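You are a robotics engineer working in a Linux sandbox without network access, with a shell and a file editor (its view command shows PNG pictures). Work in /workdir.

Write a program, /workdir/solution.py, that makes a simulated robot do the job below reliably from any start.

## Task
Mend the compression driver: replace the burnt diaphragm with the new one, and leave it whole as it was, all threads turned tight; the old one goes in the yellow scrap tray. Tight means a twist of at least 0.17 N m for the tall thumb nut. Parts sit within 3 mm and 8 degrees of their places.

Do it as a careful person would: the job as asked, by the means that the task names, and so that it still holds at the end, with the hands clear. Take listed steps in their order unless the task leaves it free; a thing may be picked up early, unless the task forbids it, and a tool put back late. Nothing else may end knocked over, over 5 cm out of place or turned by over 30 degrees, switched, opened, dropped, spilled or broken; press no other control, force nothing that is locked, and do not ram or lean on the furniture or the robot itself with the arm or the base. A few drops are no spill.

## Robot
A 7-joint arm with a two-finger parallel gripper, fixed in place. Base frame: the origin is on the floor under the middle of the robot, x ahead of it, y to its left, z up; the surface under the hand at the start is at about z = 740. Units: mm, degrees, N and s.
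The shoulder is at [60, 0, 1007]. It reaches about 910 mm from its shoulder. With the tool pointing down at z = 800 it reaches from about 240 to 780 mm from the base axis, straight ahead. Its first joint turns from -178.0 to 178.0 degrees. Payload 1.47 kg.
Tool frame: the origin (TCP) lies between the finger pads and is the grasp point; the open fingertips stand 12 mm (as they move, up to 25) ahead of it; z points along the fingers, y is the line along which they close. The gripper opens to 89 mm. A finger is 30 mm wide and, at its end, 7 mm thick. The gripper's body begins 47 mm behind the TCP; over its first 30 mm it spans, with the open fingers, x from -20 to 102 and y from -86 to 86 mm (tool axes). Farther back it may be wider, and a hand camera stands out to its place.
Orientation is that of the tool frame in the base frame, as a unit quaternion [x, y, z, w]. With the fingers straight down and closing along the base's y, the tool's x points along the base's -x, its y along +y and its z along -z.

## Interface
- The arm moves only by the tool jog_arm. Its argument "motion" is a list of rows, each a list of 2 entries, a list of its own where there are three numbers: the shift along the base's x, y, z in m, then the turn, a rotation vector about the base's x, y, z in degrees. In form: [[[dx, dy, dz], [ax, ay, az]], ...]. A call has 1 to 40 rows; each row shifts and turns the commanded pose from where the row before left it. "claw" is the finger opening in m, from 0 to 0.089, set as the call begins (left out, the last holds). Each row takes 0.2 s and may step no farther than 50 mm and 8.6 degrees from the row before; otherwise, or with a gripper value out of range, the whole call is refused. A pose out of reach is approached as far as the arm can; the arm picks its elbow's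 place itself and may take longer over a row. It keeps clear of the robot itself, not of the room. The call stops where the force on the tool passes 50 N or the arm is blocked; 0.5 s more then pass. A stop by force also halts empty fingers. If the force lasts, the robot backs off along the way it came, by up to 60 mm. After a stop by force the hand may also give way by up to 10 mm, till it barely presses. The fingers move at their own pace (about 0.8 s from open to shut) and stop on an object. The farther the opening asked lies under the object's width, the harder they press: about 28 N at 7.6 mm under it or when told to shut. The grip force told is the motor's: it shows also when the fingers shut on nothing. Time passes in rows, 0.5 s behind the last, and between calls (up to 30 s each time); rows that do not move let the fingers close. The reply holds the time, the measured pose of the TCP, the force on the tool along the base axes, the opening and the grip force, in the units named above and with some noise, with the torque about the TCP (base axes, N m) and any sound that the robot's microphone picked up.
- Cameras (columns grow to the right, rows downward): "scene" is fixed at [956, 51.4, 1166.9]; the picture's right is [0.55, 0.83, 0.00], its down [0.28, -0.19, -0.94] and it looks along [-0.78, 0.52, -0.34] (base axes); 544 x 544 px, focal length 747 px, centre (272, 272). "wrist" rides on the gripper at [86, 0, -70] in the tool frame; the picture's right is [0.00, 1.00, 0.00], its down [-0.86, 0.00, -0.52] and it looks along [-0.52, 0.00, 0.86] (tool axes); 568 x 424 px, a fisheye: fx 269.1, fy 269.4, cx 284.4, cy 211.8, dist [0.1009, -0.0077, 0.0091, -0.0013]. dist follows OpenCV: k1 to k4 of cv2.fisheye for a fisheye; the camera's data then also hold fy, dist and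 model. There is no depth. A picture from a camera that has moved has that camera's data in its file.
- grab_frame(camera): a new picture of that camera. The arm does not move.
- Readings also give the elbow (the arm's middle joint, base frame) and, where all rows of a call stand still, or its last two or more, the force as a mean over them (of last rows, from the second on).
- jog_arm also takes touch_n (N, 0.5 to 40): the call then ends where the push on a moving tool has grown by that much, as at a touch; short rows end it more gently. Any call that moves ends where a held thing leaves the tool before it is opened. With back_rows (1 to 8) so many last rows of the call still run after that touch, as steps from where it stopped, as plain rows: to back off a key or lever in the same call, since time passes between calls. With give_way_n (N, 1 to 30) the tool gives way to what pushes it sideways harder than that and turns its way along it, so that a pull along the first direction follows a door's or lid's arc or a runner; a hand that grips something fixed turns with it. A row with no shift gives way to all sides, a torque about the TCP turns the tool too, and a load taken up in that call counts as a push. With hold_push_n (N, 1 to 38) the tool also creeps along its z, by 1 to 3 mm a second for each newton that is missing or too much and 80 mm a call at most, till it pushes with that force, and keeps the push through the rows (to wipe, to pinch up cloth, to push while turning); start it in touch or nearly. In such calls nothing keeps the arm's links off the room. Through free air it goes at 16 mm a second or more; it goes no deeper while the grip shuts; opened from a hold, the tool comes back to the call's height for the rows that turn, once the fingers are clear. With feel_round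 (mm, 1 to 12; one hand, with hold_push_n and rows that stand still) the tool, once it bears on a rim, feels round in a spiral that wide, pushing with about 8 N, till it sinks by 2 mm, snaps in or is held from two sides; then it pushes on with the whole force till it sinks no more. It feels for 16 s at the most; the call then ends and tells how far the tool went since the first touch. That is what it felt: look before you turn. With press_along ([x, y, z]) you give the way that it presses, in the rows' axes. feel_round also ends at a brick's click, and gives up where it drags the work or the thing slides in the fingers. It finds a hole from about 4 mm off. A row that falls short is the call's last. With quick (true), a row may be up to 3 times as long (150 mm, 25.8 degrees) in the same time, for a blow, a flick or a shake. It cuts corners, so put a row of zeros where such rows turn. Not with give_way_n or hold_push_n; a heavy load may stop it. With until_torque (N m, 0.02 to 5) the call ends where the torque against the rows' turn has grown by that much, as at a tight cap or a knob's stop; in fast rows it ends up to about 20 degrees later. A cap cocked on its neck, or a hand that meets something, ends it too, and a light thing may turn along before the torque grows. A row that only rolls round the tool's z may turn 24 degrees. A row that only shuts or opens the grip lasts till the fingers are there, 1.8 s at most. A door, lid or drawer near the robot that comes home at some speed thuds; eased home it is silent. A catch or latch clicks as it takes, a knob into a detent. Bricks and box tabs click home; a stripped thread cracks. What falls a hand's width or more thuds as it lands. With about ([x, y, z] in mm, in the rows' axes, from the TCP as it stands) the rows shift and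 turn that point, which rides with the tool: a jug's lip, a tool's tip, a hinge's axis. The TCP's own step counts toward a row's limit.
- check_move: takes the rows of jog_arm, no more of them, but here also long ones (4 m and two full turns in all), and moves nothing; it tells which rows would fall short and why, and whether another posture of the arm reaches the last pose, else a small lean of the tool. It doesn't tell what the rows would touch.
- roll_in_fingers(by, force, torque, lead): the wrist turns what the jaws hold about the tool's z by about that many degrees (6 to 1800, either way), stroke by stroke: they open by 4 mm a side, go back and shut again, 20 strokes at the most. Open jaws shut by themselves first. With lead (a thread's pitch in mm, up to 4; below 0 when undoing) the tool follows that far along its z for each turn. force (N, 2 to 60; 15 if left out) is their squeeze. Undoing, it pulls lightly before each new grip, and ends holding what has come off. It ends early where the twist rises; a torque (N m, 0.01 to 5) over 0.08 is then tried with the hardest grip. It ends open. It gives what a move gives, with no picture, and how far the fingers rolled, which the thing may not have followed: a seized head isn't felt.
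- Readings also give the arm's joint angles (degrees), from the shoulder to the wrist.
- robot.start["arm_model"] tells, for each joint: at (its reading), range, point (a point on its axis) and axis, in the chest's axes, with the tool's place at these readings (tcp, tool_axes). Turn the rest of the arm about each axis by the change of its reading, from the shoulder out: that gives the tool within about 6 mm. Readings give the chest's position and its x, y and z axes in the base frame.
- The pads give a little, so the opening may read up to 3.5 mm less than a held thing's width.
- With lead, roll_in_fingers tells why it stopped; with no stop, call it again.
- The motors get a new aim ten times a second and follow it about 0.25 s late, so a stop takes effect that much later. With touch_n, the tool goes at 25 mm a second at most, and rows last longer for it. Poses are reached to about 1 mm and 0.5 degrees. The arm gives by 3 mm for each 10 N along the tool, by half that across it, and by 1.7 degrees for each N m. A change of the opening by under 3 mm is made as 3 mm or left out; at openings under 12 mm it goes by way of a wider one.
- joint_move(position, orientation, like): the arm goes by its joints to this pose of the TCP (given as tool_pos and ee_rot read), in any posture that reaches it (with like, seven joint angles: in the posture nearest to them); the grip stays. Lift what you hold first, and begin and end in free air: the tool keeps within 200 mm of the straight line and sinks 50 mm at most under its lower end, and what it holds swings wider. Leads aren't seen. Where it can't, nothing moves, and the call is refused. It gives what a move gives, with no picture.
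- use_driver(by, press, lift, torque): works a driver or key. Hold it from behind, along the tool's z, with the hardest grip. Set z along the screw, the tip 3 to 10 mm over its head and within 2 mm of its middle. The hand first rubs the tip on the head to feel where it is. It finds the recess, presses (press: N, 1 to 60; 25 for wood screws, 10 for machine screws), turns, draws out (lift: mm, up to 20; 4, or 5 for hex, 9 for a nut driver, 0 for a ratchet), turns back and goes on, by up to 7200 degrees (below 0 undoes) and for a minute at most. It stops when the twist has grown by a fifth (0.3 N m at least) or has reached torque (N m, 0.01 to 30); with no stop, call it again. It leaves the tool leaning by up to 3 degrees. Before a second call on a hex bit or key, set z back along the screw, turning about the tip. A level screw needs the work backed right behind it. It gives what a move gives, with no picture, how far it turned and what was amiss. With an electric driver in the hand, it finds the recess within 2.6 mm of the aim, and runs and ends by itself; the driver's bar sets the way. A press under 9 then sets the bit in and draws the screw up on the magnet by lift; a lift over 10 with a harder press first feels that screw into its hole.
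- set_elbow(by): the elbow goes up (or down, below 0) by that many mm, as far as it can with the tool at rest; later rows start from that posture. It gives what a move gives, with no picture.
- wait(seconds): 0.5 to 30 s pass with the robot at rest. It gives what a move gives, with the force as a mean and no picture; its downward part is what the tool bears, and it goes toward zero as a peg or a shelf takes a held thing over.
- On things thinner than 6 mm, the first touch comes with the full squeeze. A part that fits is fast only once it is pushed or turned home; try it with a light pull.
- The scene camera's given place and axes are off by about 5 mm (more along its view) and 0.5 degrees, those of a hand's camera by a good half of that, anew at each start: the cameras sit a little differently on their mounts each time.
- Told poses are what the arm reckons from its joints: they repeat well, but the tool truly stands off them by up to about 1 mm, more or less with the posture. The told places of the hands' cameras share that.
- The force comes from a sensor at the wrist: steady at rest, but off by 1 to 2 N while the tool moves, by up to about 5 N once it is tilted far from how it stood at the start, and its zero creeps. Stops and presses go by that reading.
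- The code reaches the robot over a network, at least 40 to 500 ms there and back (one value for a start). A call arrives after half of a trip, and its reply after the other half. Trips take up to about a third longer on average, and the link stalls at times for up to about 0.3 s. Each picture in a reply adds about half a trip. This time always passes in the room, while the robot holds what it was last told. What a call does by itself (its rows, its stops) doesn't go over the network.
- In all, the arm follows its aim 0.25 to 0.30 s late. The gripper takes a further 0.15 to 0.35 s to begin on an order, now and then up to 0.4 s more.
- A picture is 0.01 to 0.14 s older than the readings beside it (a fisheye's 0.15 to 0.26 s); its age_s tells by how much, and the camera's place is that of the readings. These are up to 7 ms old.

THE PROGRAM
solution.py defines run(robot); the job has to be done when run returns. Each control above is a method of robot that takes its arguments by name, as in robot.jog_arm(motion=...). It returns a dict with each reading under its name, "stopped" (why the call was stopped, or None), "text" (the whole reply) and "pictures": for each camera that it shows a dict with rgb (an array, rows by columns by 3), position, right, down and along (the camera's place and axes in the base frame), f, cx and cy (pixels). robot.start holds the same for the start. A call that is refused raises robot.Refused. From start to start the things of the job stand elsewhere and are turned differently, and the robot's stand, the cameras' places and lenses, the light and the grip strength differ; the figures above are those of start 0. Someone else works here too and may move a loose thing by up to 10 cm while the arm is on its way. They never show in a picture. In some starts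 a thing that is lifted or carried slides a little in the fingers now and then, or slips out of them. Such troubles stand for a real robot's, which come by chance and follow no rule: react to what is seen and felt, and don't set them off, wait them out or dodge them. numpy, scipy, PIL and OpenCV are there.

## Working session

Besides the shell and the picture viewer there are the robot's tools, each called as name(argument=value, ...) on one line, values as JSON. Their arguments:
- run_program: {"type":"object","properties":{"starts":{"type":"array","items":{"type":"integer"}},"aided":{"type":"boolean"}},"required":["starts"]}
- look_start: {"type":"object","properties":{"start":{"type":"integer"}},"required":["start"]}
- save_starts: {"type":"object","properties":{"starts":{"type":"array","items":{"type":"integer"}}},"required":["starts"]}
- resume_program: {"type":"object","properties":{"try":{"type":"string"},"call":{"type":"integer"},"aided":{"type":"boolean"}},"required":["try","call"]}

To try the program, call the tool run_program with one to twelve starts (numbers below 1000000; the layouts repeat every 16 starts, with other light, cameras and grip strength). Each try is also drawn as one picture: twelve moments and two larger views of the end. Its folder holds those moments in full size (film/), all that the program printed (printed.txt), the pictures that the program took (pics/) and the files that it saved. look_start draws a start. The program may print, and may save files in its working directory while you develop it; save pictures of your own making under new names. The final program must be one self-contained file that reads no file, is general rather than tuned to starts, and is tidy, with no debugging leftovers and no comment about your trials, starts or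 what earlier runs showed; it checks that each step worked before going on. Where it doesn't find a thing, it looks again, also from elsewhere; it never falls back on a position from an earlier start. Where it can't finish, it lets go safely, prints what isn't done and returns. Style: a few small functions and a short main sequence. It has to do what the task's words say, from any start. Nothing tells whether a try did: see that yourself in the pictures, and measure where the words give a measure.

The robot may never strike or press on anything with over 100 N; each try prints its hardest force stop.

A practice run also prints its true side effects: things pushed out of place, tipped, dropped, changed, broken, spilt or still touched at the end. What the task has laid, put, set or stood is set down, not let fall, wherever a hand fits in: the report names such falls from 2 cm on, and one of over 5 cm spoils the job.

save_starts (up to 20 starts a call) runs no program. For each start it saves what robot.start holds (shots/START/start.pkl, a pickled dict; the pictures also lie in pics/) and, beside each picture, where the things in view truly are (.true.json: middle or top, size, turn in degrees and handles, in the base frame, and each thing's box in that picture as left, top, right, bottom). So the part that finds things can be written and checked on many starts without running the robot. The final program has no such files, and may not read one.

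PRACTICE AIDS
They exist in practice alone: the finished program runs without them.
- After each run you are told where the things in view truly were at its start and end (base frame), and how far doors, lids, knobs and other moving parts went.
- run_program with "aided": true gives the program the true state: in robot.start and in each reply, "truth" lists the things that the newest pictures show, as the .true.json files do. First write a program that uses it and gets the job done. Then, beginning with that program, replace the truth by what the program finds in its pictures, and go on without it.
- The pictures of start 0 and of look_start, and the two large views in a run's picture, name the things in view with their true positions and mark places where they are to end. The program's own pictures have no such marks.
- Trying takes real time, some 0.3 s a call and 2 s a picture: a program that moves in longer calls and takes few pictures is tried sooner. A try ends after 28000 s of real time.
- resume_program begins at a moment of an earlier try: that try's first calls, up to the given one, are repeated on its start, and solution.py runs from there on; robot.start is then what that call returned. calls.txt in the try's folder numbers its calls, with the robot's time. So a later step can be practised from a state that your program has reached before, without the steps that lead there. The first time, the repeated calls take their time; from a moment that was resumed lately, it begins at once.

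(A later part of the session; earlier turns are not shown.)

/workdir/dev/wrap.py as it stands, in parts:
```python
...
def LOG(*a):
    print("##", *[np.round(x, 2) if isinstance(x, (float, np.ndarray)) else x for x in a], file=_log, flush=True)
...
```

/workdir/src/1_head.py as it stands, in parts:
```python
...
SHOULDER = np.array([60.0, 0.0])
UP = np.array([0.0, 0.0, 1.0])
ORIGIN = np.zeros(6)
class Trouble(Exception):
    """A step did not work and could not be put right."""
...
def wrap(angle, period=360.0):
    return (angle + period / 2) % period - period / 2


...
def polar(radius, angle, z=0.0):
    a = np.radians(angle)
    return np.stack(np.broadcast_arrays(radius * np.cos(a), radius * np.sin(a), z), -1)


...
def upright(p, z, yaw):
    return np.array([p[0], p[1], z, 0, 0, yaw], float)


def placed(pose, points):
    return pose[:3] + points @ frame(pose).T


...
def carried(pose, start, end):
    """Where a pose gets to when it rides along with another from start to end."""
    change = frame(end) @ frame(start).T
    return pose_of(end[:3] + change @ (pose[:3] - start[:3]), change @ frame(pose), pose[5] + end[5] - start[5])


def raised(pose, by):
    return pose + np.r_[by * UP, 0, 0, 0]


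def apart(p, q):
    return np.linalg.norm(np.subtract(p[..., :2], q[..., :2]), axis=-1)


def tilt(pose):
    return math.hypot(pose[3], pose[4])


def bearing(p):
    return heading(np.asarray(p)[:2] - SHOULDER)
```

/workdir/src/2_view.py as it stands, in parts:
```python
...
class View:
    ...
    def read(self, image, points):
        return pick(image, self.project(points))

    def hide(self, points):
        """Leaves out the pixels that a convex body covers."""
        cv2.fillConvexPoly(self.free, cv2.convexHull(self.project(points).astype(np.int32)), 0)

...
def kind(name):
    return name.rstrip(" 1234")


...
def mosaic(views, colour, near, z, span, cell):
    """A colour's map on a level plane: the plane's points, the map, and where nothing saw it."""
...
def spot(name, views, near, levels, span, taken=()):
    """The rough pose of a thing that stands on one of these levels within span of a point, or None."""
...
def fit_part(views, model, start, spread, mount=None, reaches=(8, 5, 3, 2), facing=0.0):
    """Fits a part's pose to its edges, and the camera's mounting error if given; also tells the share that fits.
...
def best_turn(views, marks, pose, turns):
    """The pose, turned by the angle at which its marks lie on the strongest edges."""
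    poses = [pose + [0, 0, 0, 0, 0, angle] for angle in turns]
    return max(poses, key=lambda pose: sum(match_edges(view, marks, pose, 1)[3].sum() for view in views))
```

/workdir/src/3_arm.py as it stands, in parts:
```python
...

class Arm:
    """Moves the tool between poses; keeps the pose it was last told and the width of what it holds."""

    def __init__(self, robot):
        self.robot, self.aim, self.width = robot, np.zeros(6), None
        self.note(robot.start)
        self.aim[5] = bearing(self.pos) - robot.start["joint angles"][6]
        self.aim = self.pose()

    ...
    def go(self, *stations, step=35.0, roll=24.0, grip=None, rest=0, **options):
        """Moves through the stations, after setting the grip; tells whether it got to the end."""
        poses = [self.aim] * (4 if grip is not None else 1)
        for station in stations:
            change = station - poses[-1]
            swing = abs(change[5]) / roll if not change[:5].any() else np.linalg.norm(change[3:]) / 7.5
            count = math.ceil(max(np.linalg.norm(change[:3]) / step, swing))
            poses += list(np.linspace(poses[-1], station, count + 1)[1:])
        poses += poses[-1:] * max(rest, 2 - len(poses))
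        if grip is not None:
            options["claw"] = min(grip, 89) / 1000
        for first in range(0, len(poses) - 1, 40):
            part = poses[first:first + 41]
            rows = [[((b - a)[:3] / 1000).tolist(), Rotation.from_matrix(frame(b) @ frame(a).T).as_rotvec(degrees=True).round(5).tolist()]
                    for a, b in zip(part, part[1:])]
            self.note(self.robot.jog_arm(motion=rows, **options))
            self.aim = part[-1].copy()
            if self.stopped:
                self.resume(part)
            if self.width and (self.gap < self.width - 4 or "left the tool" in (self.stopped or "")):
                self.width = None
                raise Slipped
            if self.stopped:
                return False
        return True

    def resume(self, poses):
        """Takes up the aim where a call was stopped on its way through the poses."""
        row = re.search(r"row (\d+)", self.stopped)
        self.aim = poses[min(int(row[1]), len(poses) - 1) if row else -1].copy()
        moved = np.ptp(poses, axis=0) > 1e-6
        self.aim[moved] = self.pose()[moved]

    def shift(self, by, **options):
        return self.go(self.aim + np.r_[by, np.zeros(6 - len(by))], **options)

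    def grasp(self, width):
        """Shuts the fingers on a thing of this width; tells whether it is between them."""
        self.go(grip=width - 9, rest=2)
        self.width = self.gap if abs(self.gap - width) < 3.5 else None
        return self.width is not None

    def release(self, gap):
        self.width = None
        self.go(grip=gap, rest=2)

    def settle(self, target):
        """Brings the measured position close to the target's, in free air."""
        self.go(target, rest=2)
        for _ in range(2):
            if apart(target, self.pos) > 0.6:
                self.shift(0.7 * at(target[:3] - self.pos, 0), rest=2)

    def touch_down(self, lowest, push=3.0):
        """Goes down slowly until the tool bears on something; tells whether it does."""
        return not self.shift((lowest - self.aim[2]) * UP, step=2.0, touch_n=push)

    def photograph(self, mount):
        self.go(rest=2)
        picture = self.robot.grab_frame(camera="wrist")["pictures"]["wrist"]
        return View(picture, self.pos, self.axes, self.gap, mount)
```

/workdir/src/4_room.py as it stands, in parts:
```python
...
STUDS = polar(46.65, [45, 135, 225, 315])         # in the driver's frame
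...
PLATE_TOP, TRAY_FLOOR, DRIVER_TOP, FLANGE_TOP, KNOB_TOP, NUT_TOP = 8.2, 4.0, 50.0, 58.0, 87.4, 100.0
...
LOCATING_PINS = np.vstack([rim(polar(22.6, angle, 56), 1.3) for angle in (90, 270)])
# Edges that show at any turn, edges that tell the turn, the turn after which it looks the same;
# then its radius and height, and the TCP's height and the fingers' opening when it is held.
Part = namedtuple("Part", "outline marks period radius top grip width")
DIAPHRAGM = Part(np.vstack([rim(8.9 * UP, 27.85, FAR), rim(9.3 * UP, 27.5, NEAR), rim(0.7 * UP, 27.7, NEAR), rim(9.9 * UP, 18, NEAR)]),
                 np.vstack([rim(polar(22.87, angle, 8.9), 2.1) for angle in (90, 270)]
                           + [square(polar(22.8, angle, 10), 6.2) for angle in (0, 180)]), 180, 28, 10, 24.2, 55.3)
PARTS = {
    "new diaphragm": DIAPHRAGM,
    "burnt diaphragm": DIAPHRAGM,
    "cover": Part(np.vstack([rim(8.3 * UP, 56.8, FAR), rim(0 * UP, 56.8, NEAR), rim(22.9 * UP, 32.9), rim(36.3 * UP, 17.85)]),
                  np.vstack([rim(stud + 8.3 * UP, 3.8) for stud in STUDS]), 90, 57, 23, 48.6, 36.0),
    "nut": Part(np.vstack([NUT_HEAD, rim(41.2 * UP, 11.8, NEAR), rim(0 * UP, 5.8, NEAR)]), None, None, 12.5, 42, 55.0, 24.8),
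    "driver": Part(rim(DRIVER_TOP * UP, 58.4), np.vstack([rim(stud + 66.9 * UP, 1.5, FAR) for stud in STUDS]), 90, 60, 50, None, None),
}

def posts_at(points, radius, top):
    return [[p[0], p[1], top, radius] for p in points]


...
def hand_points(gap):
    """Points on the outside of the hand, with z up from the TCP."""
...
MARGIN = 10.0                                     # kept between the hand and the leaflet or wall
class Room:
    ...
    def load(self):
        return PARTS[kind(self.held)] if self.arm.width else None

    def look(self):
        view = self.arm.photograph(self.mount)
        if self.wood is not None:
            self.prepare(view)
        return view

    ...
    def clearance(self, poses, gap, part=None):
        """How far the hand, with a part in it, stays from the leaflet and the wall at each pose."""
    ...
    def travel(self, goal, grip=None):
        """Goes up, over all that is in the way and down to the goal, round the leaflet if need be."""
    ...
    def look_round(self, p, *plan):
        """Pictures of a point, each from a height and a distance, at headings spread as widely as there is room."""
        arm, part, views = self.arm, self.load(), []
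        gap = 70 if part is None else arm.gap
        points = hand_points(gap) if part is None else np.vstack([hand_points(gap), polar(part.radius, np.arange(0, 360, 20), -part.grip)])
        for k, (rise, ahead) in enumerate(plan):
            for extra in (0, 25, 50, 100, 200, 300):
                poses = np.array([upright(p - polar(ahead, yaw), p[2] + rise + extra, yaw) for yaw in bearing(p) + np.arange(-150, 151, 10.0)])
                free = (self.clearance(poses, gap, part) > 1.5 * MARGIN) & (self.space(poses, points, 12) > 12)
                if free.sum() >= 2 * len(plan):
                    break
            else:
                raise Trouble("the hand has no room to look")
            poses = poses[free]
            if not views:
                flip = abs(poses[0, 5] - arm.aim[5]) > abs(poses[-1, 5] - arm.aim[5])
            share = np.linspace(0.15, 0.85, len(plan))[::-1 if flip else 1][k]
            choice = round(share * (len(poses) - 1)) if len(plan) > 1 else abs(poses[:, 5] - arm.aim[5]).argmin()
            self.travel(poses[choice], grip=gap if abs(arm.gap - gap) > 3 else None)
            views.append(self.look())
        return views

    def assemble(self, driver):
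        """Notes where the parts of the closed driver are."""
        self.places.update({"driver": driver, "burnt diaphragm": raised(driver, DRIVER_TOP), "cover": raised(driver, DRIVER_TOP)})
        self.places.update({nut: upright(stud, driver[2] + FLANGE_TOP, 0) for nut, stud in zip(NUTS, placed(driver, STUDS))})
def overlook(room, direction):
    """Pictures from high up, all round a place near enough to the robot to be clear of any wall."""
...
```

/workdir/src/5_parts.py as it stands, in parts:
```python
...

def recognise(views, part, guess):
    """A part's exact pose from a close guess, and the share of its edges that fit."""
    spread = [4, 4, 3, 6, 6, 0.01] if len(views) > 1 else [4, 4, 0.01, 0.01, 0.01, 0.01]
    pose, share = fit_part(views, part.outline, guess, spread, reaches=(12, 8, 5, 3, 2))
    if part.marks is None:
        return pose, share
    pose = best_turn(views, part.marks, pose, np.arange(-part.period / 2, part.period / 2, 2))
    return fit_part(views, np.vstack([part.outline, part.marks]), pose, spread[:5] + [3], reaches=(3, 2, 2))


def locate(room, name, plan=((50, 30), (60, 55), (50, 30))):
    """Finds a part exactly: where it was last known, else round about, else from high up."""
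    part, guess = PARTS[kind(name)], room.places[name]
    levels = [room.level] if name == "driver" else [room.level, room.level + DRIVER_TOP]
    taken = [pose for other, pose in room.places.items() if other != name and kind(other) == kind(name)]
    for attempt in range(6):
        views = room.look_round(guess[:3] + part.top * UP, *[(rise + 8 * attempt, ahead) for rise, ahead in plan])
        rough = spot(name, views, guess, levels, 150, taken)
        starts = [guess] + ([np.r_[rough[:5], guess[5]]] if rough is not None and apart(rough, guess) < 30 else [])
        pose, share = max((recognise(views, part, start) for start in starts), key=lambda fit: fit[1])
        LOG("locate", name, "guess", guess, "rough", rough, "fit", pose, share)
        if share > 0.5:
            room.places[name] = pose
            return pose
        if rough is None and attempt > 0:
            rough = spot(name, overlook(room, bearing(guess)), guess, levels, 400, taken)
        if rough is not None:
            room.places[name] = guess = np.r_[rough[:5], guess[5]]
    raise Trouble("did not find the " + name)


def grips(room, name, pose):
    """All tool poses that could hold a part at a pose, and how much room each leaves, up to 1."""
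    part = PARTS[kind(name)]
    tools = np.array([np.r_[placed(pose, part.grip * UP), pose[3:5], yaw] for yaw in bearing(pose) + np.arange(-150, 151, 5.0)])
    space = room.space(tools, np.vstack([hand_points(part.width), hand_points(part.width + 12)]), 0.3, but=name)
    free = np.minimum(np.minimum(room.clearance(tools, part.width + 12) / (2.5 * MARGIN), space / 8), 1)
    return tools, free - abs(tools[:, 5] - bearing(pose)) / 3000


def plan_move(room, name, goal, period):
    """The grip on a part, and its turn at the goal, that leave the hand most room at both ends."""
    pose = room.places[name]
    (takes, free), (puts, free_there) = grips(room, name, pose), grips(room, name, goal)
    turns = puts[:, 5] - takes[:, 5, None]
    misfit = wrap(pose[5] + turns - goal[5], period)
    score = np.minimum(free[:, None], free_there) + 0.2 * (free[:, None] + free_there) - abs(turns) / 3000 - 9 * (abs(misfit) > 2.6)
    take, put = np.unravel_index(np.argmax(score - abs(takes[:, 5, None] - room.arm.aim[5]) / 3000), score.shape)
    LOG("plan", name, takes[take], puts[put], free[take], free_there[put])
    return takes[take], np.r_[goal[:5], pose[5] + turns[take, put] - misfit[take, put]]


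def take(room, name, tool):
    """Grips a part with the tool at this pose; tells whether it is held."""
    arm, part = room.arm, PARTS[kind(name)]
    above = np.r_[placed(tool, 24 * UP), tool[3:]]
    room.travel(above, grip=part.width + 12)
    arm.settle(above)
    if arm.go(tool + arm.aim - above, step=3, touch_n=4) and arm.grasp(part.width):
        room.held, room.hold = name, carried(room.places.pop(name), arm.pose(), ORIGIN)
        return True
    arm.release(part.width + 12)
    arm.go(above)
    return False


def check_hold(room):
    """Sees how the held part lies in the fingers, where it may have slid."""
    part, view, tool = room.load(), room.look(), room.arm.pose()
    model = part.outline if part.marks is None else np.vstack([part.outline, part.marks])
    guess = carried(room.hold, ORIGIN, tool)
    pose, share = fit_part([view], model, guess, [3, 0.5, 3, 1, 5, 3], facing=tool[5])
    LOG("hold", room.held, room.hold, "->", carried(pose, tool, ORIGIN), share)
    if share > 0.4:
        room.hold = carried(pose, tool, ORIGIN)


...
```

```bash
cd /workdir
python3 - <<'E'
p='src/3_arm.py'; s=open(p).read()
s=s.replace('''        moved = np.ptp(poses, axis=0) > 1e-6
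''','''        moved = (np.ptp(poses, axis=0) > 1e-6) | ("on the row's line" not in self.stopped)
''')
s=s.replace("self.go(grip=width - 9, rest=2)","self.go(grip=width - SQUEEZE, rest=2)")
s=s.replace('''        self.width = None
        self.go(grip=gap, rest=2)
''','''        self.width = None
        self.stand(grip=gap)

    def stand(self, grip=None):
        """Comes to rest in free air, where the aim must agree with the measured position."""
        self.go(grip=grip, rest=2)
        if np.linalg.norm(self.aim[:3] - self.pos) > 1.5:
            self.aim[:3] = self.pos
''')
s=s.replace('''        self.go(rest=2)
        picture =''','''        self.stand()
        picture =''')
s=s.replace('''    def photograph(''','''    def feel_round(self):
        self.go(rest=4, hold_push_n=6, feel_round=4)
        self.aim = self.pose()

    def photograph(''')
s=s.replace('''class Arm:''','''SQUEEZE = 12.0                    # the opening asked lies this far under a held thing's width


class Arm:''')
open(p,'w').write(s)

p='src/4_room.py'; s=open(p).read()
s=s.replace('''            views.append(self.look())
        return views

    def assemble''','''            views.append(self.look())
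            if part is not None:
                views[-1].hide(placed(carried(self.hold, ORIGIN, arm.pose()), polar(part.radius + 3, np.arange(0, 360, 20), [[0], [part.top]]).reshape(-1, 3)))
        return views

    def assemble''')
open(p,'w').write(s)

p='src/5_parts.py'; s=open(p).read()
a=s.index("def grips(")
s=s[:a]+'''def grips(room, name, pose):
    """All tool poses that could hold a part at a pose, and how much room each leaves, up to 1."""
    part = PARTS[kind(name)]
    tools = np.array([np.r_[placed(pose, part.grip * UP), pose[3:5], yaw] for yaw in bearing(pose) + np.arange(-150, 151, 5.0)])
    space = room.space(tools, np.vstack([hand_points(part.width), hand_points(part.width + SLACK)]), 0.3, but=name)
    free = np.minimum(np.minimum(room.clearance(tools, part.width + SLACK) / (2.5 * MARGIN), space / 8), 1)
    return tools, free - (abs(tools[:, 5] - bearing(pose)) + abs(tools[:, 5] - room.arm.aim[5])) / 3000


def take(room, name, goal):
    """Grips a part so that the hand has room both here and at the goal, and lifts it; tells whether it is held."""
    arm, part, pose = room.arm, PARTS[kind(name)], room.places[name]
    (tools, free), (later, free_later) = grips(room, name, pose), grips(room, name, goal.pose)
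    fits = abs(wrap(pose[5] + later[:, 5] - tools[:, 5, None] - goal.pose[5], goal.period)) < 2.6
    free_later = np.where(fits, free_later, -9).max(1)
    score = np.minimum(free, free_later) + 0.2 * (free + free_later)
    for _ in range(3):
        tool = tools[score.argmax()]
        LOG("take", name, tool, free[score.argmax()], free_later[score.argmax()])
        above = np.r_[placed(tool, 24 * UP), tool[3:]]
        room.travel(above, grip=part.width + SLACK)
        arm.settle(above)
        if arm.go(tool + arm.aim - above, step=3, touch_n=4):
            break
        arm.go(above)
        score[abs(wrap(tools[:, 5] - tool[5], 180)) < 25] -= 1
    else:
        return False
    if not arm.grasp(part.width):
        arm.release(part.width + SLACK)
        arm.go(above)
        return False
    room.held, room.hold = name, carried(room.places.pop(name), arm.pose(), ORIGIN)
    arm.shift(20 * UP, step=3)
    return True


def check_hold(room):
    """Sees how the held part lies in the fingers, where it may have slid."""
    part, view, tool = room.load(), room.look(), room.arm.pose()
    model = part.outline if part.marks is None else np.vstack([part.outline, part.marks])
    pose, share = fit_part([view], model, carried(room.hold, ORIGIN, tool), [3, 0.5, 3, 1, 5, 3], facing=tool[5])
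    LOG("hold", room.held, room.hold, "->", carried(pose, tool, ORIGIN), share)
    if tilt(carried(pose, tool, ORIGIN)) < 3:
        pose, share = fit_part([view], model, np.r_[pose[:3], tool[3:5], pose[5]], [2, 0.5, 2, 0.01, 0.01, 2], reaches=(3, 2), facing=tool[5])
        LOG("    square", carried(pose, tool, ORIGIN), share)
    if share > 0.4:
        room.hold = carried(pose, tool, ORIGIN)


def approach(room, pose, pins):
    """Brings the held part down at a pose until it bears; tells how far over that pose it stopped."""
    arm = room.arm
    room.travel(raised(carried(ORIGIN, room.hold, pose), pins + 14))
    check_hold(room)
    tool = carried(ORIGIN, room.hold, pose)
    arm.settle(raised(tool, pins + 4))
    arm.touch_down(tool[2] - 5)
    if pins and arm.pos[2] > tool[2] + 2.7:
        arm.feel_round()
    LOG("approach", room.held, arm.pos - tool[:3])
    return arm.pos[2] - tool[2]


def let_go(room):
    """Opens the fingers and lifts them clear of the part."""
    arm, part = room.arm, room.load()
    room.places[room.held] = carried(room.hold, ORIGIN, arm.pose())
    arm.release(part.width + SLACK)
    arm.go(np.r_[placed(arm.aim, 26 * UP), arm.aim[3:]], step=10)


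def set_down(room, goal):
    """Sets the held part down at its goal, turned so that the hand has most room."""
    tools, free = grips(room, room.held, goal.pose)
    misfit = wrap(tools[:, 5] + room.hold[5] - goal.pose[5], goal.period)
    best = np.argmax(free - abs(misfit) * (abs(misfit) > 2.6))
    pose = np.r_[goal.pose[:5], tools[best, 5] + room.hold[5] - misfit[best]]
    for attempt in range(3):
        if attempt:
            room.arm.shift((goal.pins + 5) * UP, step=3)
        if approach(room, pose, goal.pins) < 3:
            break
    let_go(room)


def has_arrived(pose, goal):
    return (apart(pose, goal.pose) < goal.within and abs(pose[2] - goal.pose[2]) < 2.5 and tilt(pose) < 4
            and abs(wrap(pose[5] - goal.pose[5], goal.period)) < 5)


def move(room, name, find_goal, lift=take, put=set_down):
    """Brings a part to its goal and sees that it is there; picks it up again if it slips or sits badly."""
    goal = find_goal(room)
    for attempt in range(7):
        if has_arrived(locate(room, name), goal):
            return
        try:
            if attempt < 6 and lift(room, name, goal):
                goal = find_goal(room) if goal.loose else goal
                put(room, goal)
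        except Slipped:
            print("the", kind(name), "slipped from the fingers")
            fallen = carried(room.hold, ORIGIN, room.arm.pose())
            on_driver = apart(fallen, room.places["driver"]) < 60
            room.places[name] = upright(fallen, room.level + DRIVER_TOP * on_driver, fallen[5])
            room.arm.shift(40 * UP)
    raise Trouble("could not bring the " + kind(name) + " to its place")


# ---------------------------------------------------------------- where the parts go

def free_place(room, radius=60.0):
    """A bare patch of the bench near the driver."""
    driver, posts = room.places["driver"], room.posts(but=room.held)[1:]
    for attempt in range(5):
        ground, wood, _ = mosaic(room.overview, "wood", driver, room.level, 420, 6)
        bare = 6 * cv2.distanceTransform(cv2.medianBlur((wood > 0.5).astype(np.uint8), 3), cv2.DIST_L2, 5).ravel()
        ground = ground.reshape(-1, 3)
        if attempt and bare[best] > radius:
            return Goal(upright(ground[best], room.level, 0), 5, 0, 30, False)
        space = np.minimum(bare, (apart(ground[:, None], posts) - posts[:, 3]).min(1))
        score = np.minimum(space - radius, 40) - apart(ground, driver) / 15 - np.maximum(abs(apart(ground, SHOULDER) - 470) - 150, 0)
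        best = next(k for k in np.argsort(-score) if room.clearance([upright(ground[k], room.level + 45, bearing(ground[k]) + 90)], 60, PARTS["cover"]) > 20)
        LOG("free", ground[best], space[best])
        room.overview += room.look_round(ground[best], (130, 50))
    raise Trouble("found no bare place on the bench")


def tray_floor(room):
    """The middle of the scrap tray, as it stands now."""
    for attempt in range(4):
        tray = room.places["tray"]
        views = room.look_round(tray[:3], (130, 70), (130, 70)) if attempt != 1 or seen is not None else overlook(room, bearing(tray))
        seen = spot("tray", views, tray, [room.level], 200)
        LOG("tray", seen)
        if seen is not None:
            room.places["tray"] = seen
            if apart(seen, tray) < 30:
                return Goal(upright(seen, room.level + TRAY_FLOOR, 0), 5, 0, 22, True)
    raise Trouble("did not find the scrap tray")


def diaphragm_seat(room):
    """The place between the two locating pins of the open driver."""
    driver = locate(room, "driver")
    room.places["driver"] = driver = upright(driver, room.level, driver[5])
    views = room.look_round(driver[:3] + DRIVER_TOP * UP, (50, 35), (50, 45))
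    seat = raised(best_turn(views, LOCATING_PINS, driver, [0, 90]), DRIVER_TOP)
    LOG("seat", seat)
    return Goal(seat, 180, 6, 2.2, False)


def cover_seat(room):
    """The cover's place on the studs, turned as it was at first."""
    return Goal(raised(room.places["driver"], DRIVER_TOP), 360, 17, 2.5, False)
'''
s=s.replace('''def recognise(''','''SLACK = 11.0                      # how much wider than a part the fingers open

# A place for a part: the turn after which it fits again, the height of the pins it goes over,
# how near is near enough, and whether the place itself is loose.
Goal = namedtuple("Goal", "pose period pins within loose")


def recognise(''',1)
s=s.replace("def locate(room, name, plan=((50, 30), (60, 55), (50, 30))):","def locate(room, name):")
s=s.replace('''    for attempt in range(6):
        views = room.look_round(guess''','''    plan = [(45, 25), (55, 45)] if kind(name) == "nut" else [(50, 30), (60, 55), (50, 30)]
    for attempt in range(6):
        views = room.look_round(guess''')
s=s.replace('''    spread = [4, 4, 3, 6, 6, 0.01] if len(views) > 1 else [4, 4, 0.01, 0.01, 0.01, 0.01]
    pose, share = fit_part(views, part.outline, guess, spread, reaches=(12, 8, 5, 3, 2))
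    if part.marks is None:
        return pose, share
    pose = best_turn(views, part.marks, pose, np.arange(-part.period / 2, part.period / 2, 2))
    return fit_part(views, np.vstack([part.outline, part.marks]), pose, spread[:5] + [3], reaches=(3, 2, 2))
''','''    pose, share = fit_part(views, part.outline, guess, [4, 4, 3, 6, 6, 0.01], reaches=(12, 8, 5, 3, 2))
    if part.marks is not None:
        pose = best_turn(views, part.marks, pose, np.arange(-part.period / 2, part.period / 2, 2))
        pose, share = fit_part(views, edges(part), pose, [4, 4, 3, 6, 6, 3], reaches=(3, 2, 2))
    if tilt(pose) < part.wobble:
        pose, share = fit_part(views, edges(part), upright(pose, pose[2], pose[5]), [2, 2, 2, 0.01, 0.01, 2], reaches=(3, 2))
    return pose, share
''')
s=s.replace('''    model = part.outline if part.marks is None else np.vstack([part.outline, part.marks])
''','').replace("fit_part([view], model,","fit_part([view], edges(part),").replace("if tilt(carried(pose, tool, ORIGIN)) < 3:","if tilt(carried(pose, tool, ORIGIN)) < part.wobble:")
open(p,'w').write(s)

p='src/4_room.py'; s=open(p).read()
s=s.replace('''# then its radius and height, and the TCP's height and the fingers' opening when it is held.
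Part = namedtuple("Part", "outline marks period radius top grip width")''','''# the least tilt that pictures can tell; its radius and height; the TCP's height and the opening when it is held.
Part = namedtuple("Part", "outline marks period wobble radius top grip width")''')
s=s.replace("180, 28, 10, 24.2, 55.3)","180, 2.5, 28, 10, 24.2, 55.3)").replace("90, 57, 23, 48.6, 36.0)","90, 1.5, 57, 23, 48.6, 36.0)").replace("None, None, 12.5, 42, 55.0, 24.8)","None, None, 5, 12.5, 42, 55.0, 24.8)").replace("90, 60, 50, None, None)","90, 9, 60, 50, None, None)")
s=s.replace('''def posts_at(''','''def edges(part):
    return part.outline if part.marks is None else np.vstack([part.outline, part.marks])


def posts_at(''')
open(p,'w').write(s)
E
cat > src/6_nuts.py <<'E'


# ---------------------------------------------------------------- thumb nuts

NUT = PARTS["nut"]
PITCH, THREAD = 0.8, 5.0          # the thread's pitch and length
SNUG, TIGHT, ENOUGH = 0.12, 0.26, 0.21            # twists in N m: seated, aimed at, and still safely tight


def sweep(room, nut):
    """The widest span of headings over which the hand can turn a nut."""
    yaws = bearing(nut) + np.arange(-144, 145, 4.0)
    clear = room.clearance([upright(nut, nut[2] + NUT.grip, yaw) for yaw in yaws], NUT.width + SLACK)
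    for margin, steps in ((2 * MARGIN, 40), (1.4 * MARGIN, 25), (MARGIN, 15), (MARGIN / 2, 10)):
        ends = np.flatnonzero(np.diff(np.r_[0, clear > margin, 0])).reshape(-1, 2)
        if len(ends) and np.ptp(ends, axis=1).max() > steps:
            first, last = ends[np.ptp(ends, axis=1).argmax()]
            return yaws[first], yaws[last - 1]
    raise Trouble("the hand has no room to turn a nut")


def straddle(room, nut, yaw):
    """Lowers the open fingers round the head of a nut on the driver; tells whether they got there."""
    tool = upright(nut, max(nut[2], room.level + FLANGE_TOP) + NUT.grip, yaw)
    room.travel(raised(tool, 20), grip=NUT.width + SLACK)
    if room.arm.go(tool, step=4, touch_n=6):
        return True
    room.arm.go(raised(tool, 20))
    return False


def stroke(arm, start, end, **options):
    """Opens, swings to start, grips and turns to end, easing any sideways load; tells how far it turned."""
    axis = arm.aim.copy()
    if abs(arm.aim[5] - start) > 1:
        arm.width = None
        arm.go(upright(axis, axis[2], start), grip=NUT.width + SLACK - 2)
    arm.go(upright(axis, axis[2], end), grip=NUT.width - SQUEEZE, rest=2, **options)
    if arm.gap < NUT.width - 4:
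        raise Trouble("the fingers missed a nut")
    turned = arm.aim[5] - start
    ease = np.clip(0.15 * arm.force[:2], -0.8, 0.8)
    return turned, axis[:3] + np.r_[ease, PITCH * turned / 360]


def is_on_thread(arm):
    """Pulls lightly at the held nut."""
    start = arm.pos[2]
    for _ in range(6):
        arm.shift(2.5 * UP, rest=2)
        if arm.pos[2] > start + 2 or arm.force[2] < -4:
            break
    return arm.pos[2] < start + 2


def unscrew(room, name, goal):
    """Turns a nut off its stud and lifts it clear; tells whether it is held."""
    arm, nut = room.arm, room.places[name]
    if min(apart(nut, placed(room.places["driver"], STUDS))) > 4 or tilt(nut) > 8:
        return take(room, name, goal)
    low, high = sweep(room, nut)
    if not straddle(room, nut, low):
        return False
    total, base = 360 * max(nut[2] - room.level - FLANGE_TOP - 1, 0) / PITCH, room.level + FLANGE_TOP + NUT.grip
    while total < 4500:
        turned, axis = stroke(arm, low, high)
        total += turned
        axis[2] = min(axis[2], base + THREAD)
        if total > 0.8 * 360 * THREAD / PITCH and not is_on_thread(arm):
            room.places.pop(name)
            arm.width, room.held, room.hold = arm.gap, name, np.r_[-NUT.grip * UP, 0, 0, 0]
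            LOG("off", name, total)
            arm.shift(14 * UP, step=3)
            return True
        arm.next = axis
    raise Trouble("a nut did not come off")
E
echo
```

```text
(no output)
```

```bash
cd /workdir && ls && wc -l src/* && cat src/1_head.py src/2_view.py
```

```text
__pycache__
dev
pics
runs
shots
solution.py
src
start0
  105 src/1_head.py
  240 src/2_view.py
   96 src/3_arm.py
  273 src/4_room.py
  199 src/5_parts.py
   76 src/6_nuts.py
  989 total
"""Mends the compression driver: nuts and cover off, diaphragm changed, cover and nuts back on."""
import math
import re
from collections import namedtuple

import cv2
import numpy as np
from scipy.optimize import least_squares, minimize
from scipy.spatial.transform import Rotation

BENCH = 740.0                     # nominal height of the bench top
SHOULDER = np.array([60.0, 0.0])
UP = np.array([0.0, 0.0, 1.0])
ORIGIN = np.zeros(6)


class Trouble(Exception):
    """A step did not work and could not be put right."""


class Slipped(Exception):
    """The held part has left the fingers."""


# ---------------------------------------------------------------- geometry

def wrap(angle, period=360.0):
    return (angle + period / 2) % period - period / 2


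def heading(v):
    return math.degrees(math.atan2(v[1], v[0]))


def polar(radius, angle, z=0.0):
    a = np.radians(angle)
    return np.stack(np.broadcast_arrays(radius * np.cos(a), radius * np.sin(a), z), -1)


def spin(yaw):
    return Rotation.from_euler("z", yaw, degrees=True).as_matrix()


def turn(rotvec):
    return Rotation.from_rotvec(rotvec, degrees=True).as_matrix()


def at(p, z):
    return np.array([p[0], p[1], z], float)


def lattice(*axes):
    return np.stack(np.meshgrid(*axes, indexing="ij"), -1).reshape(-1, len(axes))


def ramp(x, low, high):
    return np.clip((x - low) / (high - low), 0, 1)


def fingertip(gap):
    """How far the fingertips stand ahead of the TCP at this opening."""
    return float(np.interp(gap, [0, 25, 34, 55, 70, 89], [24.3, 25.0, 24.5, 22.1, 18.7, 12.0]))


def frame(pose):
    """Axes of a pose: x, y, z, lean about x and y, heading."""
    return turn([pose[3], pose[4], 0]) @ spin(pose[5])


def upright(p, z, yaw):
    return np.array([p[0], p[1], z, 0, 0, yaw], float)


def placed(pose, points):
    return pose[:3] + points @ frame(pose).T


def pose_of(origin, axes, near):
    """The pose with these axes, its heading counted on from near."""
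    up = axes[:, 2]
    lean = np.cross(UP, up) * math.degrees(math.acos(min(up[2], 1))) / max(np.hypot(*up[:2]), 1e-9)
    return np.r_[origin, lean[:2], near + wrap(heading(turn(-lean) @ axes[:, 0]) - near)]


def carried(pose, start, end):
    """Where a pose gets to when it rides along with another from start to end."""
    change = frame(end) @ frame(start).T
    return pose_of(end[:3] + change @ (pose[:3] - start[:3]), change @ frame(pose), pose[5] + end[5] - start[5])


def raised(pose, by):
    return pose + np.r_[by * UP, 0, 0, 0]


def apart(p, q):
    return np.linalg.norm(np.subtract(p[..., :2], q[..., :2]), axis=-1)


def tilt(pose):
    return math.hypot(pose[3], pose[4])


def bearing(p):
    return heading(np.asarray(p)[:2] - SHOULDER)


# ---------------------------------------------------------------- pictures

def pick(image, pixels):
    """The image's values at any array of pixel positions; zero outside."""
    flat = pixels.reshape(-1, 2).astype(np.float32)
    flat = np.pad(flat, ((0, 256 - len(flat) % 256), (0, 0))).reshape(-1, 256, 2)
    values = cv2.remap(image, flat, None, cv2.INTER_LINEAR).reshape(-1, *image.shape[2:])
    return values[:pixels[..., 0].size].reshape(pixels.shape[:-1] + image.shape[2:])


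class View:
    """A wrist picture with its camera model and colour maps."""

    def __init__(self, picture, tool_pos, tool_axes, gap, mount):
        self.picture, self.tool_pos, self.tool_axes = picture, tool_pos, tool_axes
        self.told_axes = Rotation.from_matrix(np.array([picture[k] for k in ("right", "down", "along")]).T).as_matrix()
        self.rgb = picture["rgb"].astype(np.float32)
        log = np.log(cv2.GaussianBlur(self.rgb, (0, 0), 0.7) + 8)
        self.tint = np.dstack([log[..., 0] - log[..., 1], log[..., 2] - log[..., 1], log[..., 1]])
        self.mount(mount)
        self.free = np.ones(self.rgb.shape[:2], np.float32)
        self.free[int(0.8 * len(self.free)):] = 0
        for side in (-1, 1):
            pad = lattice([-16.5, 16.5], [gap / 2 - 1, gap / 2 + 10], [fingertip(gap) + 1.5, -20])
            link = lattice([-20, 20], [gap / 2 + 2, gap / 2 + 22], [fingertip(gap) - 28, -47])
            for part in (pad, link):
                self.hide(tool_pos + part * [1, side, 1] @ tool_axes.T)

    def mount(self, error):
        """Applies the camera's mounting error: a shift and a turn in tool axes."""
        self.origin = self.picture["position"] + self.tool_axes @ error[:3]
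        self.axes = turn(self.tool_axes @ error[3:]) @ self.told_axes

    def project(self, points):
        q, c = (points - self.origin) @ self.axes, self.picture
        side = np.hypot(q[..., 0], q[..., 1]) + 1e-9
        angle = np.minimum(np.arctan2(side, q[..., 2]), 1.5)
        scale = angle * np.polyval([*c["dist"][::-1], 1], angle ** 2) / side
        return np.stack([c["cx"] + c["f"] * scale * q[..., 0], c["cy"] + c["fy"] * scale * q[..., 1]], -1) - 0.5

    def read(self, image, points):
        return pick(image, self.project(points))

    def hide(self, points):
        """Leaves out the pixels that a convex body covers."""
        cv2.fillConvexPoly(self.free, cv2.convexHull(self.project(points).astype(np.int32)), 0)

    def warm_pixels(self):
        """Tints of the pixels most likely to show the bench's wood."""
        pixels = self.tint[self.free > 0]
        pixels = pixels[pixels[:, 2] > np.median(pixels[:, 2]) - 0.5]
        warmth = pixels[:, 0] - pixels[:, 1]
        low, high = np.percentile(warmth, [60, 88])
        return pixels[(warmth > low) & (warmth < high)]

    def paint(self, wood):
        """Makes a soft map of each thing's colour, judged against the tint of the bench."""
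        u, v, light = np.moveaxis(self.tint - wood, 2, 0)
        like_wood = (np.hypot(u, v) < 0.06) & (self.free > 0)
        light = light - np.median(light[like_wood] if like_wood.any() else light)
        maps = {
            "blue": ramp(v - u, 0.28, 0.42) * ramp(v, 0.12, 0.22) * ramp(light, 0.3, 0.1),
            "green": ramp(-u, 0.12, 0.2) * ramp(v + 0.5 * u, 0.06, -0.02),
            "red": ramp(u, 0.08, 0.2) * ramp(v + 0.5 * u, -0.02, 0.08),
            "yellow": ramp(-v, 0.18, 0.32) * ramp(light, -0.3, 0.0) * ramp(u + 0.4 * v, 0.08, 0.0),
            "white": ramp(light, 0.1, 0.28) * ramp(np.hypot(u + 0.09, v - 0.11), 0.16, 0.09),
            "wood": ramp(np.hypot(u, v), 0.11, 0.06) * ramp(light, -0.9, -0.6),
            "brown": ramp(light, -0.25, -0.55) * ramp(u + 0.5 * v, -0.01, 0.04),
            "grey": ramp(np.hypot(u + 0.11, v - 0.08), 0.1, 0.06) * ramp(light, -0.9, -0.6),
            "black": ramp(light, -0.15, -0.5) * ramp(np.hypot(u + 0.11, v - 0.16), 0.17, 0.1),
        }
        self.maps = {name: image.astype(np.float32) for name, image in maps.items()}


# ---------------------------------------------------------------- rough search

def kind(name):
    return name.rstrip(" 1234")


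def disc(inner, outer):
    return lambda x, y: (np.hypot(x, y) >= inner) & (np.hypot(x, y) <= outer)


def slab(length, width):
    return lambda x, y: (abs(x) <= length / 2) & (abs(y) <= width / 2)


# colour, height over the bench, where the colour is, its blurred border, its surroundings, turns to try
LOOKS = {
    "driver": ("grey", 50, disc(32, 55), disc(0, 64), disc(0, 80), [0]),
    "cover": ("blue", 16, disc(0, 50), disc(0, 66), disc(0, 85), [0]),
    "new diaphragm": ("red", 10, disc(19, 26), disc(13, 33), disc(0, 42), [0]),
    "burnt diaphragm": ("brown", 10, disc(0, 26), disc(0, 33), disc(0, 42), [0]),
    "nut": ("black", 40, disc(4, 11), disc(0, 17), disc(0, 25), [0]),
    "stand": ("green", 10, disc(5, 19), disc(0, 24), disc(0, 30), [0]),
    "plate": ("green", 8, slab(97, 97), slab(104, 104), slab(125, 125), range(0, 90, 5)),
    "tray": ("yellow", 26, slab(124, 104), slab(140, 120), slab(165, 145), range(0, 180, 6)),
}


def mosaic(views, colour, near, z, span, cell):
    """A colour's map on a level plane: the plane's points, the map, and where nothing saw it."""
    steps = np.arange(-span, span + 0.1, cell)
    ground = lattice(near[0] + steps, near[1] + steps, [z]).reshape(len(steps), -1, 3)
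    total, weight = 0, 1e-9
    for view in views:
        pixels = view.project(ground)
        sharpness = (300 / np.linalg.norm(ground - view.origin, axis=-1)) ** 4 * pick(view.free, pixels)
        total, weight = total + sharpness * pick(view.maps[colour], pixels), weight + sharpness
    return ground, (total / weight).astype(np.float32), (weight < 0.01).astype(np.float32)


def spot(name, views, near, levels, span, taken=()):
    """The rough pose of a thing that stands on one of these levels within span of a point, or None."""
    colour, height, inside, border, around, yaws = LOOKS[kind(name)]
    cell = float(np.clip(span / 100, 1, 4))
    steps = cell * np.arange(-int(110 / cell), int(110 / cell) + 1)
    best, pose = 0.45, None
    for level in levels:
        ground, seen, unseen = mosaic(views, colour, near, level + height, span + 110, cell)
        allowed = np.all([abs(ground[..., :2] - near[:2]).max(2) <= span] + [apart(ground, p) > 15 for p in taken], 0)
        for yaw in yaws:
            x, y, _ = np.moveaxis((lattice(steps, steps, [0]) @ spin(yaw)).reshape(len(steps), -1, 3), 2, 0)
            full, empty = inside(x, y), around(x, y) & ~border(x, y)
            match = cv2.filter2D(seen, -1, full / full.sum() - 1.5 * empty / empty.sum())
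            match = allowed * (match - cv2.filter2D(unseen, -1, 0.5 * empty / empty.sum()))
            if match.max() > best:
                best, pose = match.max(), upright(ground.reshape(-1, 3)[match.argmax()], level, yaw)
    return pose


def sheet(across, up):
    """Points of the leaflet's leaning sheet, from the middle of its foot line."""
    return np.stack(np.broadcast_arrays(across, up * 0.5, up * 0.866), -1)


def find_leaflet(views, near):
    """The pose of the leaflet's foot line, from where its white margins lie, or None."""
    across, up = np.linspace(-195, 195, 14), np.linspace(15, 290, 9)
    whites = [cv2.morphologyEx(cv2.blur(v.maps["white"] * v.free, (3, 3)), cv2.MORPH_CLOSE, np.ones((5, 5))) for v in views]

    def whiteness(poses, inset):
        q = np.vstack([sheet(across, inset), sheet(across, 305 - inset), sheet(210 - inset, up), sheet(inset - 210, up)])
        points = (upright([0, 0], BENCH, 0)[:3] + poses[:, None] * [1, 1, 0] + q[:, 2:] * UP
                  + polar(q[:, 0], poses[:, 2:]) + polar(q[:, 1], poses[:, 2:] + 90))
        return sum(view.read(white, points).mean(1) for view, white in zip(views, whites))

    def contrast(poses, width):
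        return whiteness(poses, width) - whiteness(poses, -width)

    steps = np.arange(-400, 401, 25.0)
    poses = lattice(near[0] + steps, near[1] + steps, np.arange(-60, 61, 10.0))
    poses[:, 2] += np.degrees(np.arctan2(poses[:, 1], poses[:, 0] - SHOULDER[0])) - 90
    rough = np.concatenate([contrast(part, 18) for part in np.array_split(poses, 8)])
    fits = []
    for pose in poses[np.argsort(-rough)[:4]]:
        for width in (12, 4):
            simplex = pose + np.vstack([np.zeros(3), np.diag([width, width, width / 3])])
            fit = minimize(lambda x: -contrast(x[None], width)[0], pose, method="Nelder-Mead",
                           options={"initial_simplex": simplex, "xatol": 0.5, "fatol": 0.005})
            pose = fit.x
        fits.append((-fit.fun, upright(pose, BENCH, pose[2])))
    score, pose = max(fits, key=lambda fit: fit[0])
    return pose if score > 0.3 else None


# ---------------------------------------------------------------- exact poses from edges

NEAR, FAR, WHOLE = 1, -1, 0       # which half of an outline shows from a given eye


def rim(middle, radius, half=WHOLE):
    """Rows of point, outward direction and half along a level circle."""
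    outward = polar(1, np.linspace(0, 360, int(np.clip(4 * radius, 16, 90)), endpoint=False))
    return np.c_[middle + radius * outward, outward, np.full(len(outward), half)]


def square(middle, size, half=WHOLE):
    """The same along a level square."""
    count = int(np.clip(size / 2, 3, 20))
    side = lattice([size / 2], np.linspace(-0.35, 0.35, count) * size, [0])
    return np.vstack([np.c_[middle + side @ spin(a).T, np.tile(polar(1, a), (count, 1)), np.full(count, half)] for a in range(0, 360, 90)])


def match_edges(view, model, pose, reach):
    """For each model point in sight, the nearest strong edge across the outline."""
    eye = (view.origin - pose[:3]) @ frame(pose)
    model = model[np.sum(model[:, 3:6] * (eye - model[:, :3]), 1) * model[:, 6] >= 0]
    pixels = view.project(placed(pose, model[:, :3]))
    along = view.project(placed(pose, model[:, :3] + 0.1 * np.cross(UP, model[:, 3:6]))) - pixels
    along /= np.linalg.norm(along, axis=1, keepdims=True)
    normals, steps = along[:, ::-1] * [1, -1], np.arange(-reach - 1, reach + 1.01, 0.5)
    lines = pixels[:, None] + steps[:, None] * normals[:, None]
    profile = np.sqrt(sum(pick(view.rgb, lines + s * along[:, None]) for s in (-0.8, 0, 0.8)) / 3 + 4)
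    slope = np.linalg.norm(profile[:, 2:] - profile[:, :-2], axis=2)
    peak = (slope[:, 1:-1] >= slope[:, 2:]) & (slope[:, 1:-1] >= slope[:, :-2])
    best = (slope[:, 1:-1] * peak * np.exp(-0.5 * (steps[2:-2] / reach) ** 2)).argmax(1)
    before, top, after = (slope[np.arange(len(best)), best + k] for k in range(3))
    shift = steps[best + 2] + 0.25 * (after - before) / np.maximum(2 * top - before - after, 1e-6) * peak.any(1)
    shown = pick(view.free, lines).min(1) > 0.9
    return [part[shown] for part in (model[:, :3], normals, pixels + shift[:, None] * normals, ramp(top, 0.25, 1) * peak.any(1))]


def fit_part(views, model, start, spread, mount=None, reaches=(8, 5, 3, 2), facing=0.0):
    """Fits a part's pose to its edges, and the camera's mounting error if given; also tells the share that fits.

    The spread says how far the pose may lie from the start, in axes that face a given way.
    """
    spread = np.r_[spread, [] if mount is None else [3, 3, 0.01, 0.3, 0.3, 0.3]]
    axes = spin(facing)

    def unpack(x):
        x = x * spread
        pose = start + np.r_[axes @ x[:3], axes @ x[3:6]]
        return pose if mount is None else np.r_[pose, mount + x[6:]]

    def misses(fit):
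        for view in views if mount is not None else ():
            view.mount(fit[6:])
        return np.concatenate([np.sum((view.project(placed(fit, points)) - targets) * normals, 1)
                               for view, (points, normals, targets, _) in zip(views, matches)])

    def cost(x):
        miss = misses(unpack(x))
        return np.r_[np.sqrt(weights) * miss / (1 + (5 * miss / reach) ** 2) ** 0.4, x]

    x = np.zeros(len(spread))
    for reach in reaches:
        matches = [match_edges(view, model, unpack(x)[:6], reach) for view in views]
        weights = np.concatenate([match[3] for match in matches])
        x = least_squares(cost, x, x_scale=np.minimum(1 / spread, 1), max_nfev=20).x
    return unpack(x), float(np.sum((abs(misses(unpack(x))) < 0.8) & (weights > 0.2)) / max(len(weights), 20))


def best_turn(views, marks, pose, turns):
    """The pose, turned by the angle at which its marks lie on the strongest edges."""
    poses = [pose + [0, 0, 0, 0, 0, angle] for angle in turns]
    return max(poses, key=lambda pose: sum(match_edges(view, marks, pose, 1)[3].sum() for view in views))
```

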